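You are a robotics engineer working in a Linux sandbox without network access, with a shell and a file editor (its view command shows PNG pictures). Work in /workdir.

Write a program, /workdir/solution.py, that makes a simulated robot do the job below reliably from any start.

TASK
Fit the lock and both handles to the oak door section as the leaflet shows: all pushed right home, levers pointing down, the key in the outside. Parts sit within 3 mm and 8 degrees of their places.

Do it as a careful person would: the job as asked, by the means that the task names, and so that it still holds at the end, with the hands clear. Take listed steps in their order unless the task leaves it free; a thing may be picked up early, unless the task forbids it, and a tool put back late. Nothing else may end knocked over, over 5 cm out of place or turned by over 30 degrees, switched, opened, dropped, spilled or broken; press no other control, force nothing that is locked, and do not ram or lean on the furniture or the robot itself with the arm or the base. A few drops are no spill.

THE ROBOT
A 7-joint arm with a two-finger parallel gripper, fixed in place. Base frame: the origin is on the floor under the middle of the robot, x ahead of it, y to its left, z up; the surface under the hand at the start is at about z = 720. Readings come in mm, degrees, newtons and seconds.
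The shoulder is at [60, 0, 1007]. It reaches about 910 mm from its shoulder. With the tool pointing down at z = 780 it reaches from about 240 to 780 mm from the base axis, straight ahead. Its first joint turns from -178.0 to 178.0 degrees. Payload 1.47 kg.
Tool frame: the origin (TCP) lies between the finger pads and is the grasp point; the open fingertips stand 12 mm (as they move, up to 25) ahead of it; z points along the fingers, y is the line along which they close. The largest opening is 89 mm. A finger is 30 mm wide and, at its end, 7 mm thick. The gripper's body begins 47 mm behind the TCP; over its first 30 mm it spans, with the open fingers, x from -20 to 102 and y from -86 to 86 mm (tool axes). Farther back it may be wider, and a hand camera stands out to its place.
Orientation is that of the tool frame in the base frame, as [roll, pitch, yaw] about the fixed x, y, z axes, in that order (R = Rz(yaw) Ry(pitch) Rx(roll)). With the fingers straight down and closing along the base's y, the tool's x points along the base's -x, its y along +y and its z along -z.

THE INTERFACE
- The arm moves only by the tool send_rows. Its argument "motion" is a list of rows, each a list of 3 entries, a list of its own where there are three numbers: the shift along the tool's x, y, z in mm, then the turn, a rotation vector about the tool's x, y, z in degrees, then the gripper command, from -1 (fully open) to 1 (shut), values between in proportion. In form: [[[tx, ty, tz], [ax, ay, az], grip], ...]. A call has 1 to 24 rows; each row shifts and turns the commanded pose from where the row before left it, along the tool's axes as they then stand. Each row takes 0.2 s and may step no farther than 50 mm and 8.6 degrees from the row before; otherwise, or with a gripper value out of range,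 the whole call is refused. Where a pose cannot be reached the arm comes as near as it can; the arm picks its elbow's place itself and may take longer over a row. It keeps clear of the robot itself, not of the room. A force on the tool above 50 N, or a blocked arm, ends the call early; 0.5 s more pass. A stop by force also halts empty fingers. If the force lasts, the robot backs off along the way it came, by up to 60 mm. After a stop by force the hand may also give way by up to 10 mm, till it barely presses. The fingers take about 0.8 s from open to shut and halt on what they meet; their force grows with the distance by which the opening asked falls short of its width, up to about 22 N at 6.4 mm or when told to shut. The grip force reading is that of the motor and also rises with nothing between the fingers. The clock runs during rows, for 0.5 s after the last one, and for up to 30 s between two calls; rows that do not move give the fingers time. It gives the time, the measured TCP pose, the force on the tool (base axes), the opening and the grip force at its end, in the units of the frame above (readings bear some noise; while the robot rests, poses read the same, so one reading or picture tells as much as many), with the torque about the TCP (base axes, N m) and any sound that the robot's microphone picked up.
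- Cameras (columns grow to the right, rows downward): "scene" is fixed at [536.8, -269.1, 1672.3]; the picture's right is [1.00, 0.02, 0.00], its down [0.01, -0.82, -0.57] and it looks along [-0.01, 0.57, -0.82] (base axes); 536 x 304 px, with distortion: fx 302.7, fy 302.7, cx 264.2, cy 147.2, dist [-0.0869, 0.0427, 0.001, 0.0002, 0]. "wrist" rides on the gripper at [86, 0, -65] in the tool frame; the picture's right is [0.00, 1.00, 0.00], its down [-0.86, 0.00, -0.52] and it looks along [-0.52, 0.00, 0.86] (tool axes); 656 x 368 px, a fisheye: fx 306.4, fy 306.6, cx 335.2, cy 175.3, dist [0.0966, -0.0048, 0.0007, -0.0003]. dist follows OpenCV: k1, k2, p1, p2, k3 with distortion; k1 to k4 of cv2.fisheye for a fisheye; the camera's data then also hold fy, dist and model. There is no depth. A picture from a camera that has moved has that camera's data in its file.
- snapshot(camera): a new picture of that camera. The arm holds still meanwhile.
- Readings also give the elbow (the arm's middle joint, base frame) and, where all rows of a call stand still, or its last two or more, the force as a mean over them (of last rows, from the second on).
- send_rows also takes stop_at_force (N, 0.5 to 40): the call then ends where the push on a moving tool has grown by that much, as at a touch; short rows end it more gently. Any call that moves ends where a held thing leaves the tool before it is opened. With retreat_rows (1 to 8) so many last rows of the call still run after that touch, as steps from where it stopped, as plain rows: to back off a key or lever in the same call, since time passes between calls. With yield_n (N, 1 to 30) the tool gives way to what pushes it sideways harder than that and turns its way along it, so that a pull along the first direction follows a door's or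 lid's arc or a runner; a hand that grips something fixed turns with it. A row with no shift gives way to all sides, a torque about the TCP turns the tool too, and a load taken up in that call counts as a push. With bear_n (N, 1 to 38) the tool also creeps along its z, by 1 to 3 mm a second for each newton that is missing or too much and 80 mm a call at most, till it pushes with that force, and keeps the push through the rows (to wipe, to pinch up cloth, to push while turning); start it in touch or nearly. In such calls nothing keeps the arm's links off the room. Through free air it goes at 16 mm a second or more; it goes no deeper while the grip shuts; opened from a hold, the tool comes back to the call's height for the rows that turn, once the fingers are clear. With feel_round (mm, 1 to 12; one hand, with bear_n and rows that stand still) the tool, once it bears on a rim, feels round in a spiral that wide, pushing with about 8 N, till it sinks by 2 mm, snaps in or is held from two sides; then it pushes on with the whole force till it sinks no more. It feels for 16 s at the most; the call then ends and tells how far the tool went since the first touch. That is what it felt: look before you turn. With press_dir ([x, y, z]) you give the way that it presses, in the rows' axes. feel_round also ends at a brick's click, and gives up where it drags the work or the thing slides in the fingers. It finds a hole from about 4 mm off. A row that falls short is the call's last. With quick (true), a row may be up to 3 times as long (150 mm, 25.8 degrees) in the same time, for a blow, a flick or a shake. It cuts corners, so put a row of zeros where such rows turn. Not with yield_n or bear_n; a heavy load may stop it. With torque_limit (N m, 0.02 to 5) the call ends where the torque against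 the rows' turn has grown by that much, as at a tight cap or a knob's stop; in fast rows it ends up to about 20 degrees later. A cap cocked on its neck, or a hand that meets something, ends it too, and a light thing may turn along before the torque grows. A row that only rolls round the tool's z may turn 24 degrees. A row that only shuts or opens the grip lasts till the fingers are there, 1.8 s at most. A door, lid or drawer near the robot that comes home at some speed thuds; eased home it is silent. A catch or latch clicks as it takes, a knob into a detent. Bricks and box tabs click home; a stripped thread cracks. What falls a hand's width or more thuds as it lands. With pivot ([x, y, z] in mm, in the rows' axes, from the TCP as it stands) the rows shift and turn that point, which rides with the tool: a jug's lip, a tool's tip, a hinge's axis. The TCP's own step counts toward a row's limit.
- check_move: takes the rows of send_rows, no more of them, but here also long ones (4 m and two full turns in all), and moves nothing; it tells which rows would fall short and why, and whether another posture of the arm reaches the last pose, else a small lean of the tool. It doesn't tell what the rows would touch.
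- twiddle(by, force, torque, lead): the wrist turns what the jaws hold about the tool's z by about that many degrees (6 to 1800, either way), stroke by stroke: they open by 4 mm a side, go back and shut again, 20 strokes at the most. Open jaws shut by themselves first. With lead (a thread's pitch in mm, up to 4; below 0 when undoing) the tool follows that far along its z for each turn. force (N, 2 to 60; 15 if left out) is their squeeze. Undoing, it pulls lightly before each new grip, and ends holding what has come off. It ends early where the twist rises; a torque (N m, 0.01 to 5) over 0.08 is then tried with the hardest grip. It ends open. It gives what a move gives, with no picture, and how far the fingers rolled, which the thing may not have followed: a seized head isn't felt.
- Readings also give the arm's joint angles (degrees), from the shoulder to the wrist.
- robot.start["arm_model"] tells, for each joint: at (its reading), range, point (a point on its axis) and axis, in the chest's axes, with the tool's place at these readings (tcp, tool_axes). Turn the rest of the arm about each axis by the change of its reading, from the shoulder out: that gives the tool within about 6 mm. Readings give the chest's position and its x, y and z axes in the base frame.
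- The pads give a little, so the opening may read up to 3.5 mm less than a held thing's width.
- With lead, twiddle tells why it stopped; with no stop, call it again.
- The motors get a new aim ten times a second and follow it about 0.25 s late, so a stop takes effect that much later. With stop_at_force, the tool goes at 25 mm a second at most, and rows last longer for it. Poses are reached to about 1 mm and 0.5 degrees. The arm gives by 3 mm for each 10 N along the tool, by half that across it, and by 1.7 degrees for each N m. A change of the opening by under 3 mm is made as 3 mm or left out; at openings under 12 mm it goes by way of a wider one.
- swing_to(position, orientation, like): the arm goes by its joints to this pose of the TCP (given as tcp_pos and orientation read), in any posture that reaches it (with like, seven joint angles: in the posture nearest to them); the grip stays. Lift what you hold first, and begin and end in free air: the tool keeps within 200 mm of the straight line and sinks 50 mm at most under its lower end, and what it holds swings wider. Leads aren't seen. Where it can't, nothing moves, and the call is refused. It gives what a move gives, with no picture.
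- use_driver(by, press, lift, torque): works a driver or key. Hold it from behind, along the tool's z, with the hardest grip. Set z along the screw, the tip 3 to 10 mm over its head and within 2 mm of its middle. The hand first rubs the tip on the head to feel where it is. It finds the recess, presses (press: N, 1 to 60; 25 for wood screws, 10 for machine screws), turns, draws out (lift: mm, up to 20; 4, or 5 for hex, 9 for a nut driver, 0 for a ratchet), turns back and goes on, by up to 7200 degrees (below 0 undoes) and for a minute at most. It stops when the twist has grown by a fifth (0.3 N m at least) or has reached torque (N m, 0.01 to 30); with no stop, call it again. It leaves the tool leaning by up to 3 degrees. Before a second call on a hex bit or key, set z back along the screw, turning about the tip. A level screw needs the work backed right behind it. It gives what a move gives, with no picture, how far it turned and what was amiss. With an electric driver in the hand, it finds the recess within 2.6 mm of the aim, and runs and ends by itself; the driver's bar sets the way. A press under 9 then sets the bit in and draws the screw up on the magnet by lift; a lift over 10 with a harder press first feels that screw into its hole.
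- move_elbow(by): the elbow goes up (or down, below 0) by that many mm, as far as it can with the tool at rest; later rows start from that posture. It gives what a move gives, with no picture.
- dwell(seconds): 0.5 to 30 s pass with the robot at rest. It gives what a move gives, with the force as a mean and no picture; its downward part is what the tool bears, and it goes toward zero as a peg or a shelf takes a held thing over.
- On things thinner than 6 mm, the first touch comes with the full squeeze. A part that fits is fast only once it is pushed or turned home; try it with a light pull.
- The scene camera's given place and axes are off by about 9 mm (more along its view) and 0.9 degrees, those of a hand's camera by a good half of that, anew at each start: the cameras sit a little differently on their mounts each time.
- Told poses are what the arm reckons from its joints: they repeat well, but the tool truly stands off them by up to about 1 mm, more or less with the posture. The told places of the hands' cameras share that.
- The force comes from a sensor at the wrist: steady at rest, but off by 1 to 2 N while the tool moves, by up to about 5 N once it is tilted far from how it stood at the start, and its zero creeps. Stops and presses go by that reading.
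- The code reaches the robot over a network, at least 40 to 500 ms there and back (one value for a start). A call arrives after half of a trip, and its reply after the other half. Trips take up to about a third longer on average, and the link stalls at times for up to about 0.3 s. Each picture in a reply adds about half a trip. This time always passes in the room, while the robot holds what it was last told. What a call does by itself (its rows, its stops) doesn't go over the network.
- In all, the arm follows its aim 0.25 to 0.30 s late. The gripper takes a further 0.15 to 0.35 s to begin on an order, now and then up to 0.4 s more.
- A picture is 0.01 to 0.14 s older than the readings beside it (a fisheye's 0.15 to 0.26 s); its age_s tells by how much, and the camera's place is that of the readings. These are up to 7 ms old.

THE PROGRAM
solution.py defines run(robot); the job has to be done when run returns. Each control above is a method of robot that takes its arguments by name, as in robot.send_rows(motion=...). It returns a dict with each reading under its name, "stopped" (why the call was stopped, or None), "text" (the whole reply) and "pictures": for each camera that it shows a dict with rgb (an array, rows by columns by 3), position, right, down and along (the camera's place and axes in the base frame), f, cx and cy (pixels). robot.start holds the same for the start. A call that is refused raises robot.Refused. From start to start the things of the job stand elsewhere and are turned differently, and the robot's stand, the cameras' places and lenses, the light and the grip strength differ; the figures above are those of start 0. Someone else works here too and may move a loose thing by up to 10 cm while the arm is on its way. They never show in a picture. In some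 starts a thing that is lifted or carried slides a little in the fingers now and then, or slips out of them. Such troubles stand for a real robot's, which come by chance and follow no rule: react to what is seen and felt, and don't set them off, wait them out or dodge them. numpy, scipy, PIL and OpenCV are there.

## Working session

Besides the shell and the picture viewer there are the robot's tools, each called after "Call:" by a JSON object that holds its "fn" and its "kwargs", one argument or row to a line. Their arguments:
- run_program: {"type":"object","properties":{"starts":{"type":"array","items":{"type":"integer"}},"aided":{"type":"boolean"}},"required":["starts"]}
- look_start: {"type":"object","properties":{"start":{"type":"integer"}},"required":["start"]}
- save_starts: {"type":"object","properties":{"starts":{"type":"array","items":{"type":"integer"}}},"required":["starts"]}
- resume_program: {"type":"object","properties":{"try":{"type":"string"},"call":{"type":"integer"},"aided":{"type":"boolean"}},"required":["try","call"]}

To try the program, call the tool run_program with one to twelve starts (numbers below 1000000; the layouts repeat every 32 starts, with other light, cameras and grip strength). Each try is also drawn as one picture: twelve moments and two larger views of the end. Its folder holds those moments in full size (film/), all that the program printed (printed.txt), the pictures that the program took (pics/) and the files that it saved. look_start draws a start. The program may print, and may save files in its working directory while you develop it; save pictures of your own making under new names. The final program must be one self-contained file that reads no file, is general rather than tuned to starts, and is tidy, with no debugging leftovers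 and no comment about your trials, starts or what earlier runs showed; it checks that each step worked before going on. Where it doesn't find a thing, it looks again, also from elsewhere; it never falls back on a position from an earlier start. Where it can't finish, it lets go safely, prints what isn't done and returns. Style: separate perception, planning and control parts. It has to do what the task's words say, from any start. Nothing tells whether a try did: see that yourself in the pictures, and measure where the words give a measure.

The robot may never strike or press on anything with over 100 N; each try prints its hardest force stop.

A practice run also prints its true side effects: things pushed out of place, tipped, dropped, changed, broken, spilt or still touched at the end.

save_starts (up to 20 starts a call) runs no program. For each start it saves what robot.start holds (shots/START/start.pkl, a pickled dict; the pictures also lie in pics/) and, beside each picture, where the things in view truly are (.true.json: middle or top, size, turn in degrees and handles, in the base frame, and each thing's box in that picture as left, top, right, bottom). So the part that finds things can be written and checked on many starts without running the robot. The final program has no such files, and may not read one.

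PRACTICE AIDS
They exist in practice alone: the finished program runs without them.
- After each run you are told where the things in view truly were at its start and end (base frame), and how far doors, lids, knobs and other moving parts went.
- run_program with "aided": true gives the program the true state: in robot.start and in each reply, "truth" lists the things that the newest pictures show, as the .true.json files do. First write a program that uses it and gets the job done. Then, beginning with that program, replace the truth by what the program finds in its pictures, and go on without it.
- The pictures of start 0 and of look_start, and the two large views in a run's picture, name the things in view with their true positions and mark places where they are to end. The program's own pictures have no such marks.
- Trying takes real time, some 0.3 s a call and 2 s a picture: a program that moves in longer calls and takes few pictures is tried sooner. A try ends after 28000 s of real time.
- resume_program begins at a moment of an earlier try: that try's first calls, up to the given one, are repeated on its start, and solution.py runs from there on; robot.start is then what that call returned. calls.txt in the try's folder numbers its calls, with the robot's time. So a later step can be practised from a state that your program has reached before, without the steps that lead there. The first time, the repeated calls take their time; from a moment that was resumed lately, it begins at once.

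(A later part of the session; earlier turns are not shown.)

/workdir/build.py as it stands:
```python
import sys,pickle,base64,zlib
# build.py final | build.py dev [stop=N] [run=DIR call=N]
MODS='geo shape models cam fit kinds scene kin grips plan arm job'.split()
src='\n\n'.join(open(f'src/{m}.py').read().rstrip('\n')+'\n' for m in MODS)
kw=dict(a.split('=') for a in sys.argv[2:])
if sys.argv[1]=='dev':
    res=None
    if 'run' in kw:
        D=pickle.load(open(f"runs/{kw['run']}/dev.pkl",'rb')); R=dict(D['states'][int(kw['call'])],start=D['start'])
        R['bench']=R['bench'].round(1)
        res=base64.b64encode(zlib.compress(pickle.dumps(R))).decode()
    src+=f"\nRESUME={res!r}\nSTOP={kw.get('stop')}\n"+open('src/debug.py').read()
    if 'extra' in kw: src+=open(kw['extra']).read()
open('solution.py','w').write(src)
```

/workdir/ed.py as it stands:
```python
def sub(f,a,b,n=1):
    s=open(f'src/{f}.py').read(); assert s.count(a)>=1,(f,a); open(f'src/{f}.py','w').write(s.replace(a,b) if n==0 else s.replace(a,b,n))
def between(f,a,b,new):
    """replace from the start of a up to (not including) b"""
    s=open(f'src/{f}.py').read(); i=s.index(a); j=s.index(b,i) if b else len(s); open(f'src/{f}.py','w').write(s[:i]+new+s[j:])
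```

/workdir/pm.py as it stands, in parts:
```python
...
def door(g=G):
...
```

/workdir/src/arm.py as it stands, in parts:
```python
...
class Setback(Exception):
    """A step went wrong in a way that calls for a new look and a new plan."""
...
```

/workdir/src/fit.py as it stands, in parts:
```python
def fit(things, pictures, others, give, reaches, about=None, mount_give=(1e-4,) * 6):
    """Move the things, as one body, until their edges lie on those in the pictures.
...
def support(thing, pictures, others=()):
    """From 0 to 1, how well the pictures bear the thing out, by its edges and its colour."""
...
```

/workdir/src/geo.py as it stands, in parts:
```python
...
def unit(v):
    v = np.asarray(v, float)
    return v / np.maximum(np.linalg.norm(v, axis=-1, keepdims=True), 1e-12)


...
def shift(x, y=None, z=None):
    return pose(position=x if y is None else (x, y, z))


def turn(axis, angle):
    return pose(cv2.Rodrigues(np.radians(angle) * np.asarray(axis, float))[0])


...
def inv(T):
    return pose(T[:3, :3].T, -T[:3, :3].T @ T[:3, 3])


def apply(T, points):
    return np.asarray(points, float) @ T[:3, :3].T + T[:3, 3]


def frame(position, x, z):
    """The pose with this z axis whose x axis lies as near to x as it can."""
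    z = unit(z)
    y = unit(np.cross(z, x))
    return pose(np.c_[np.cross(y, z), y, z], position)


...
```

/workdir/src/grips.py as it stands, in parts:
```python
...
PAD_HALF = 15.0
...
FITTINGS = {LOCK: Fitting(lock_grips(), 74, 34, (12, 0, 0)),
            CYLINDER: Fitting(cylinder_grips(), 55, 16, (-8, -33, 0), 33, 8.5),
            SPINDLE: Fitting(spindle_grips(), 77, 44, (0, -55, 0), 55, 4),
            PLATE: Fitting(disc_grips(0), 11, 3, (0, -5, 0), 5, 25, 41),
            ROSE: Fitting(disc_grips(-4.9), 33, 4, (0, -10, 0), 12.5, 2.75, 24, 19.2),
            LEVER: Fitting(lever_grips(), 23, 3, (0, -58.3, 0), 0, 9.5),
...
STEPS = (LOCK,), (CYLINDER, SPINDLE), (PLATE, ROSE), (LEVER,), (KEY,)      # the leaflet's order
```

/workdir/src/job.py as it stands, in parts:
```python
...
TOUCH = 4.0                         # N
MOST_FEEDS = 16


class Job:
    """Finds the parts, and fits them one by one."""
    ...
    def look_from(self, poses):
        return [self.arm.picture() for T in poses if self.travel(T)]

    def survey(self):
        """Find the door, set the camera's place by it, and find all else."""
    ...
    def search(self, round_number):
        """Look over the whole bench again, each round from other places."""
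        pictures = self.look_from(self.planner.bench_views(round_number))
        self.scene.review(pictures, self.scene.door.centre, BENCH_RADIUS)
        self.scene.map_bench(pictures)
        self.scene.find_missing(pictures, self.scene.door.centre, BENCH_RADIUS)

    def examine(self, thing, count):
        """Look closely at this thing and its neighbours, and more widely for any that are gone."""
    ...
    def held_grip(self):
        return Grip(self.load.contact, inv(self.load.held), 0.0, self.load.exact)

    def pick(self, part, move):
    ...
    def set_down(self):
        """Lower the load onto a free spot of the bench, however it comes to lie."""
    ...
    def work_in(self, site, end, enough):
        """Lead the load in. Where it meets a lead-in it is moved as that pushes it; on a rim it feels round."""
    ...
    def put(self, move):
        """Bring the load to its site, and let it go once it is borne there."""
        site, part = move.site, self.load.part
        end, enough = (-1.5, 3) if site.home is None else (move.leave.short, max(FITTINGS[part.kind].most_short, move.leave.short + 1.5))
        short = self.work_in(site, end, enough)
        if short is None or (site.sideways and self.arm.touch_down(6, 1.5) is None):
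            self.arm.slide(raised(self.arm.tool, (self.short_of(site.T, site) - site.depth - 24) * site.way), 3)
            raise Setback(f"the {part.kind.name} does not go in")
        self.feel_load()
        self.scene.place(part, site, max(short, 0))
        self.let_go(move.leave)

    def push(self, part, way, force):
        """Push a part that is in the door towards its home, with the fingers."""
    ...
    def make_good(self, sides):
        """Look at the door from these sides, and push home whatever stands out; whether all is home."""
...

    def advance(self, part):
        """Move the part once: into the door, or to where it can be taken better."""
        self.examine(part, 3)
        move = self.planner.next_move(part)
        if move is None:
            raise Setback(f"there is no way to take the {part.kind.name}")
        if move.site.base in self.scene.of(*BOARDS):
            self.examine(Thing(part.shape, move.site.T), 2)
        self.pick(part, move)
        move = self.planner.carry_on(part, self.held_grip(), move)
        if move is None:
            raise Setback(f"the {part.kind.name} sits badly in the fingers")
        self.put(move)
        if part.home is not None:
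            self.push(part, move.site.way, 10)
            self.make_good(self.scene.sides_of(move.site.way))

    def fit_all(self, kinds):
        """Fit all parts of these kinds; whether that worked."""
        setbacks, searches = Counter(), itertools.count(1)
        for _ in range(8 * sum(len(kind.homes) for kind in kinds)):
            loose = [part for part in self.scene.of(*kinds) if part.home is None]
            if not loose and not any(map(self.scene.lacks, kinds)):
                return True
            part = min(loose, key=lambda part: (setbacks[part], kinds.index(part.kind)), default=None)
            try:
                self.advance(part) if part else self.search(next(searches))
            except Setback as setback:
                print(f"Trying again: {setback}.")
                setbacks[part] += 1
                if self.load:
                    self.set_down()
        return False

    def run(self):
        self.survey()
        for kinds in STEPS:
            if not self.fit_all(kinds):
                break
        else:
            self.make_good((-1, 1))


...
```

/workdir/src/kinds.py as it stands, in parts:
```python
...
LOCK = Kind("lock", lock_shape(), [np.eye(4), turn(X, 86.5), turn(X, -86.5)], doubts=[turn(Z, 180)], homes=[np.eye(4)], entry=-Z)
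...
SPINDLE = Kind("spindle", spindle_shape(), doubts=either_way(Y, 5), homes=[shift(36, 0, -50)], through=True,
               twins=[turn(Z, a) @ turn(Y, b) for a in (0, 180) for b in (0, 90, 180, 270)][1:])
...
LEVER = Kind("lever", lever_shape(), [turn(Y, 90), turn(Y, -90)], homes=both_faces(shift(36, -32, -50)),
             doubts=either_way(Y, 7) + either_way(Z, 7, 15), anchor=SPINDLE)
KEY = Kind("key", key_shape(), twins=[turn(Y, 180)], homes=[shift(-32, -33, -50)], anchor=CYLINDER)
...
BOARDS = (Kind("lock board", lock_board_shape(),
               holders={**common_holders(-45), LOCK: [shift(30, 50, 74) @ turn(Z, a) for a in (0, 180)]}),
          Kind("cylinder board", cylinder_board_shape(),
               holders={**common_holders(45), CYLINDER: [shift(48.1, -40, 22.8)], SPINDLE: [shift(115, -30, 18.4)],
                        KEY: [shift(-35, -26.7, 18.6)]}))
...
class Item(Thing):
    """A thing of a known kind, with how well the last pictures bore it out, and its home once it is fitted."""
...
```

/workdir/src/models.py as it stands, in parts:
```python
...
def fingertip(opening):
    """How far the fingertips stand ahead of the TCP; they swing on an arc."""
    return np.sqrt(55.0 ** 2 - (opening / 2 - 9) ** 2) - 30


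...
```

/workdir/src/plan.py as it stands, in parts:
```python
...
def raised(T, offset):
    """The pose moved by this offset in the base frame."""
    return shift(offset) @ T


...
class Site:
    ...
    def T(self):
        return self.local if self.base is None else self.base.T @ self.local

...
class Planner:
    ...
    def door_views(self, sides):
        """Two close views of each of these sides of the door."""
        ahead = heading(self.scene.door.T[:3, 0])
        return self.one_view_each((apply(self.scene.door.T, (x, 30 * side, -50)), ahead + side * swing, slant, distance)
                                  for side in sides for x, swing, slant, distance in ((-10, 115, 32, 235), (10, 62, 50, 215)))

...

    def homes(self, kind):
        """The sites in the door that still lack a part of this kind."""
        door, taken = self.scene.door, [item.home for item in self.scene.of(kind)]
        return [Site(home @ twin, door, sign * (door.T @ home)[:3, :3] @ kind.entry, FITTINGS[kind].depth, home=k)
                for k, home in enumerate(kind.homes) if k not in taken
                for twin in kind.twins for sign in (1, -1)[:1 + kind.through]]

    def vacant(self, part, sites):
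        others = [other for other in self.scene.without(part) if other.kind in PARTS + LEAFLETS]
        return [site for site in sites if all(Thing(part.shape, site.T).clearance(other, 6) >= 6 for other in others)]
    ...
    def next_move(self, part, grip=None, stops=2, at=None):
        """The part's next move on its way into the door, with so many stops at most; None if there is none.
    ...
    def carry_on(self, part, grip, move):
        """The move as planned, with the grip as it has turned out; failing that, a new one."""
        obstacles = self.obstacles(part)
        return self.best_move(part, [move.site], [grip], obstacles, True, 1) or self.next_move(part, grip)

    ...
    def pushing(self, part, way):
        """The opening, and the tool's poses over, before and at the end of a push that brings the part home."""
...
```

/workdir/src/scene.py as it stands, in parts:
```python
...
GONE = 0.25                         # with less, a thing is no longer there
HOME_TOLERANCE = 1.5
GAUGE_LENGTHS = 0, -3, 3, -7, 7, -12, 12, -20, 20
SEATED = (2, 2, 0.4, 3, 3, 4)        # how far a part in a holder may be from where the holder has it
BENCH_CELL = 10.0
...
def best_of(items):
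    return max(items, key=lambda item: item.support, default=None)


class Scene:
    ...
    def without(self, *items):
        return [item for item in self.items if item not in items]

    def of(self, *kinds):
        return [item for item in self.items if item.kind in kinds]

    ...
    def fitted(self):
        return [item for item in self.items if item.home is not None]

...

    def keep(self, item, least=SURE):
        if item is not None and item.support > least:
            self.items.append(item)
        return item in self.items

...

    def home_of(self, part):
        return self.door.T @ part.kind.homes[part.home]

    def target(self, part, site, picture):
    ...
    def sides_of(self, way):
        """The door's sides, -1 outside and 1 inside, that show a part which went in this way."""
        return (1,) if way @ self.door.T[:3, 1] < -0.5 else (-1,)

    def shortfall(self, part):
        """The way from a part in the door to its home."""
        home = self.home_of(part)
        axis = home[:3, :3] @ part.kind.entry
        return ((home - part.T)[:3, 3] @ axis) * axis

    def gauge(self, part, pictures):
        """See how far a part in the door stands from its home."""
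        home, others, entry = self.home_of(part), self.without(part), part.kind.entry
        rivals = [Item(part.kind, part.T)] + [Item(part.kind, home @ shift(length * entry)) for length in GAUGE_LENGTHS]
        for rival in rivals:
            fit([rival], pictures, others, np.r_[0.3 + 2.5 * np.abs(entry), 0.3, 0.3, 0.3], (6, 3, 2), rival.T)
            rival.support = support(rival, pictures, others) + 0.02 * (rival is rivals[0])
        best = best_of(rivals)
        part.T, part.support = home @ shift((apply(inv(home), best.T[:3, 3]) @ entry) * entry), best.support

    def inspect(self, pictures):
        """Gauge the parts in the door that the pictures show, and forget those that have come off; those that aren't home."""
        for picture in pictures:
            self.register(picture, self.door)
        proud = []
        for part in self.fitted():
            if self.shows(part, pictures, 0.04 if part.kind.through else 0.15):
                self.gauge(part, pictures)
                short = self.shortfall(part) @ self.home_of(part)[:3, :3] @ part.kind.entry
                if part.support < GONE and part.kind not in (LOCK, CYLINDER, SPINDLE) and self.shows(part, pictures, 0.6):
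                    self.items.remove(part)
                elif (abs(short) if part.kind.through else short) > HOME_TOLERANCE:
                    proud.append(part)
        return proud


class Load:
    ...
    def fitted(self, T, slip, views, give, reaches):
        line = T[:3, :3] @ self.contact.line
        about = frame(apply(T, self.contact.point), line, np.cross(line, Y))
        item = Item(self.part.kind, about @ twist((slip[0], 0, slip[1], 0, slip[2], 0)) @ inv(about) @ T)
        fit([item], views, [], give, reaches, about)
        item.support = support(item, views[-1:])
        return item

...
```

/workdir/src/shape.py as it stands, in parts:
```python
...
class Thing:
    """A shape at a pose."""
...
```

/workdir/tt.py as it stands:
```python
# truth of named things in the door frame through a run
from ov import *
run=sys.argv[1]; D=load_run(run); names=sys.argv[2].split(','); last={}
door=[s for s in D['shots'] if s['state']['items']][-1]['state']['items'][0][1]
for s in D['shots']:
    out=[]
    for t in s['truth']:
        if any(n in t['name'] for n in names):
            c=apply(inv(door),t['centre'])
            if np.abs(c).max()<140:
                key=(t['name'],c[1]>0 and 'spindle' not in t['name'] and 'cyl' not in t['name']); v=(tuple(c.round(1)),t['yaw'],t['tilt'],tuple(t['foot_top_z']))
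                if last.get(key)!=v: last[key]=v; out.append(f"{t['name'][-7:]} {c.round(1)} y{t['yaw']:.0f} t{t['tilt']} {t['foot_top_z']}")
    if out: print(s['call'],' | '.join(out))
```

View /workdir/ov.png

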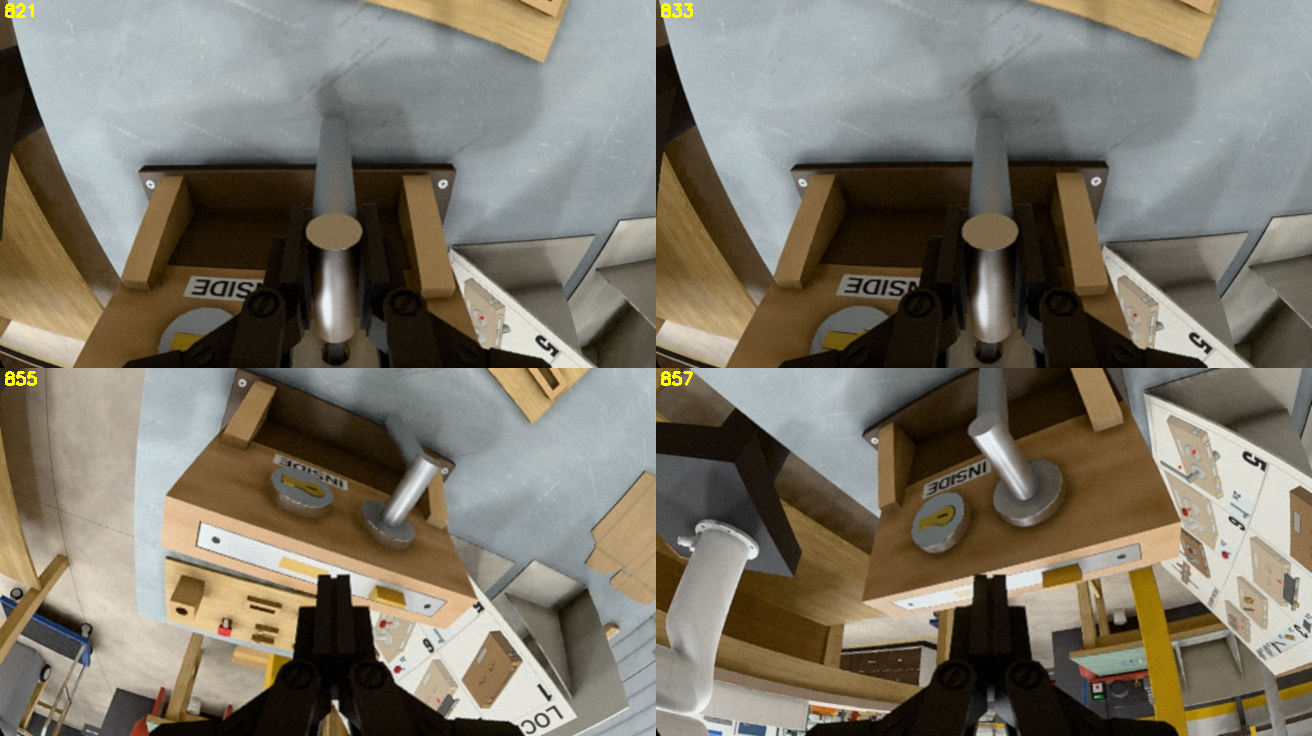

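```bash
cd /workdir && cat > e2.py <<'EOF'
from ed import *
sub('scene','''    def home_of(self, part):
        return self.door.T @ part.kind.homes[part.home]
''','''    def homes(self, kind):
        """The kind's homes in the door's frame. A spindle that bears just one lever tips within its play."""
        levers, hub = [item.home for item in self.fitted() if item.kind is LEVER], SPINDLE.homes[0]
        tilt = SPINDLE_PLAY * (levers.count(0) - levers.count(1)) * (kind in (SPINDLE, LEVER))
        return [hub @ turn(X, tilt) @ inv(hub) @ home for home in kind.homes]

    def home_of(self, part):
        return self.door.T @ self.homes(part.kind)[part.home]
''')
sub('scene','HOME_TOLERANCE = 1.5\n','HOME_TOLERANCE = 1.5\nSPINDLE_PLAY = 2.3                  # degrees, in the lock\'s hub\n')
sub('plan','enumerate(kind.homes) if k not in taken','enumerate(self.scene.homes(kind)) if k not in taken')
between('scene','    def gauge(','    def inspect(','''    def gauge(self, part, pictures):
        """See how far a part in the door stands from its home."""
        home, others, entry = self.home_of(part), self.without(part), part.kind.entry
        rivals = [Item(part.kind, part.T)] + [Item(part.kind, home @ shift(length * entry)) for length in GAUGE_LENGTHS]
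        swing = (2, 1.5, 1) if part.kind is LEVER else (0.3, 0.3, 0.3)
        for rival in rivals:
            fit([rival], pictures, others, np.r_[0.3 + 2.5 * np.abs(entry), swing], (6, 3, 2), rival.T)
            rival.support = support(rival, pictures, others) + 0.02 * (rival is rivals[0])
        best = best_of(rivals)
        part.T, part.support = home @ shift((apply(inv(home), best.T[:3, 3]) @ entry) * entry), best.support

''')
sub('scene','''    def keep(self''','''    def unfitted(self, kind):
        """How many homes of this kind are still empty."""
        return len(kind.homes) - sum(item.kind is kind for item in self.fitted())

    def keep(self''')
between('job','    def advance(','\n\ndef run(','''    def advance(self, part):
        """Move the part once: into the door, or to where it can be taken better."""
        self.examine(part, 3)
        move = self.planner.next_move(part)
        if move is None:
            raise Setback(f"there is no way to take the {part.kind.name}")
        if move.site.base in self.scene.of(*BOARDS):
            self.examine(Thing(part.shape, move.site.T), 2)
        self.pick(part, move)
        move = self.planner.carry_on(part, self.held_grip(), move)
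        if move is None:
            raise Setback(f"the {part.kind.name} sits badly in the fingers")
        self.put(move)
        if part.home is not None:
            self.push(part, move.site.way, 10)
            self.make_good(self.scene.sides_of(move.site.way) if part.kind.anchor is None else (-1, 1))

    def next_step(self):
        """The kinds of part that the first unfinished step still needs."""
        return next(filter(None, ([kind for kind in kinds if self.scene.unfitted(kind)] for kinds in STEPS)), [])

    def assemble(self):
        """Work through the steps, going back to one that has come undone; whether all is home in the end."""
        setbacks, searches = Counter(), itertools.count(1)
        for _ in range(MOST_MOVES):
            kinds = self.next_step()
            loose = [part for part in self.scene.of(*kinds) if part.home is None]
            part = min(loose, key=lambda part: (setbacks[part], kinds.index(part.kind)), default=None)
            if setbacks[part] >= MOST_SETBACKS:
                break
            try:
                if self.load:
                    self.set_down()
                elif part:
                    self.advance(part)
                elif kinds:
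                    self.search(next(searches))
                elif self.make_good((-1, 1)) and not self.next_step():
                    return True
            except Setback as setback:
                print(f"Trying again: {setback}.")
                setbacks[part] += 1
        return False

    def run(self):
        self.survey()
        self.assemble()
''')
sub('job','MOST_FEEDS = 16\n','MOST_FEEDS = 16\nMOST_MOVES = 40\nMOST_SETBACKS = 5                   # with one part\n')
sub('job','''        short = self.work_in(site, end, enough)
''','''        short = self.work_in(site, -1.5 if part.kind is LEVER and end == 0 else end, enough)
''')
EOF
python3 e2.py; export OMP_NUM_THREADS=1; python3 build.py dev run=028_start0 call=668
```

```text
(no output)
```

Call:
{"fn": "resume_program", "kwargs": {
  "try": "runs/028_start0",
  "call": 668,
  "aided": true
}}

```text
start 0: the program ran to its end; ended at 3169 s after 682 calls; force stops 0; side effects: none; picture: runs/030_start0/film.png
truly, at the start (base frame, mm): sash lock middle [322.0, 627.0, 772.0], turned -58.0 degrees; square spindle middle [792.0, 146.0, 747.0], turned -42.0 degrees; lock cylinder middle [750.0, 84.0, 751.0], turned -42.0 degrees; lever rose middle [389.0, 368.0, 745.0], turned -162.0 degrees; keyhole plate middle [364.0, 541.0, 754.0], turned -58.0 degrees; steel lever middle [226.0, 367.0, 730.0], turned 128.0 degrees; lever rose middle [510.0, 235.0, 745.0], turned 64.0 degrees; keyhole plate middle [673.0, 125.0, 754.0], turned -42.0 degrees; steel lever middle [459.0, 165.0, 729.0], turned -4.0 degrees; door key middle [691.0, 36.0, 747.0], turned -42.0 degrees; lock board middle [323.0, 568.0, 752.0], turned -58.0 degrees
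truly, at the end (base frame, mm): sash lock middle [477.0, 329.0, 879.0], turned -45.0 degrees; lock cylinder middle [450.0, 302.0, 860.0], turned -45.0 degrees; lever rose middle [488.0, 369.0, 860.0], turned 135.0 degrees; keyhole plate middle [431.0, 321.0, 859.0], turned 135.0 degrees; steel lever middle [460.0, 396.0, 807.0], turned 135.0 degrees; lever rose middle [517.0, 340.0, 860.0], turned -45.0 degrees; keyhole plate middle [470.0, 283.0, 859.0], turned -45.0 degrees; steel lever middle [547.0, 313.0, 806.0], turned -44.0 degrees; door key middle [479.0, 283.0, 859.0], turned -45.0 degrees; lock board middle [323.0, 568.0, 752.0], turned -58.0 degrees; leaflet middle [823.0, 335.0, 853.0], turned -45.0 degrees
truly, parts that move: brown sample box lid flap turns from 90 (shut) to 0 (open) degrees: 0 at the start, 0 to 0 on the way, 0 at the end
```

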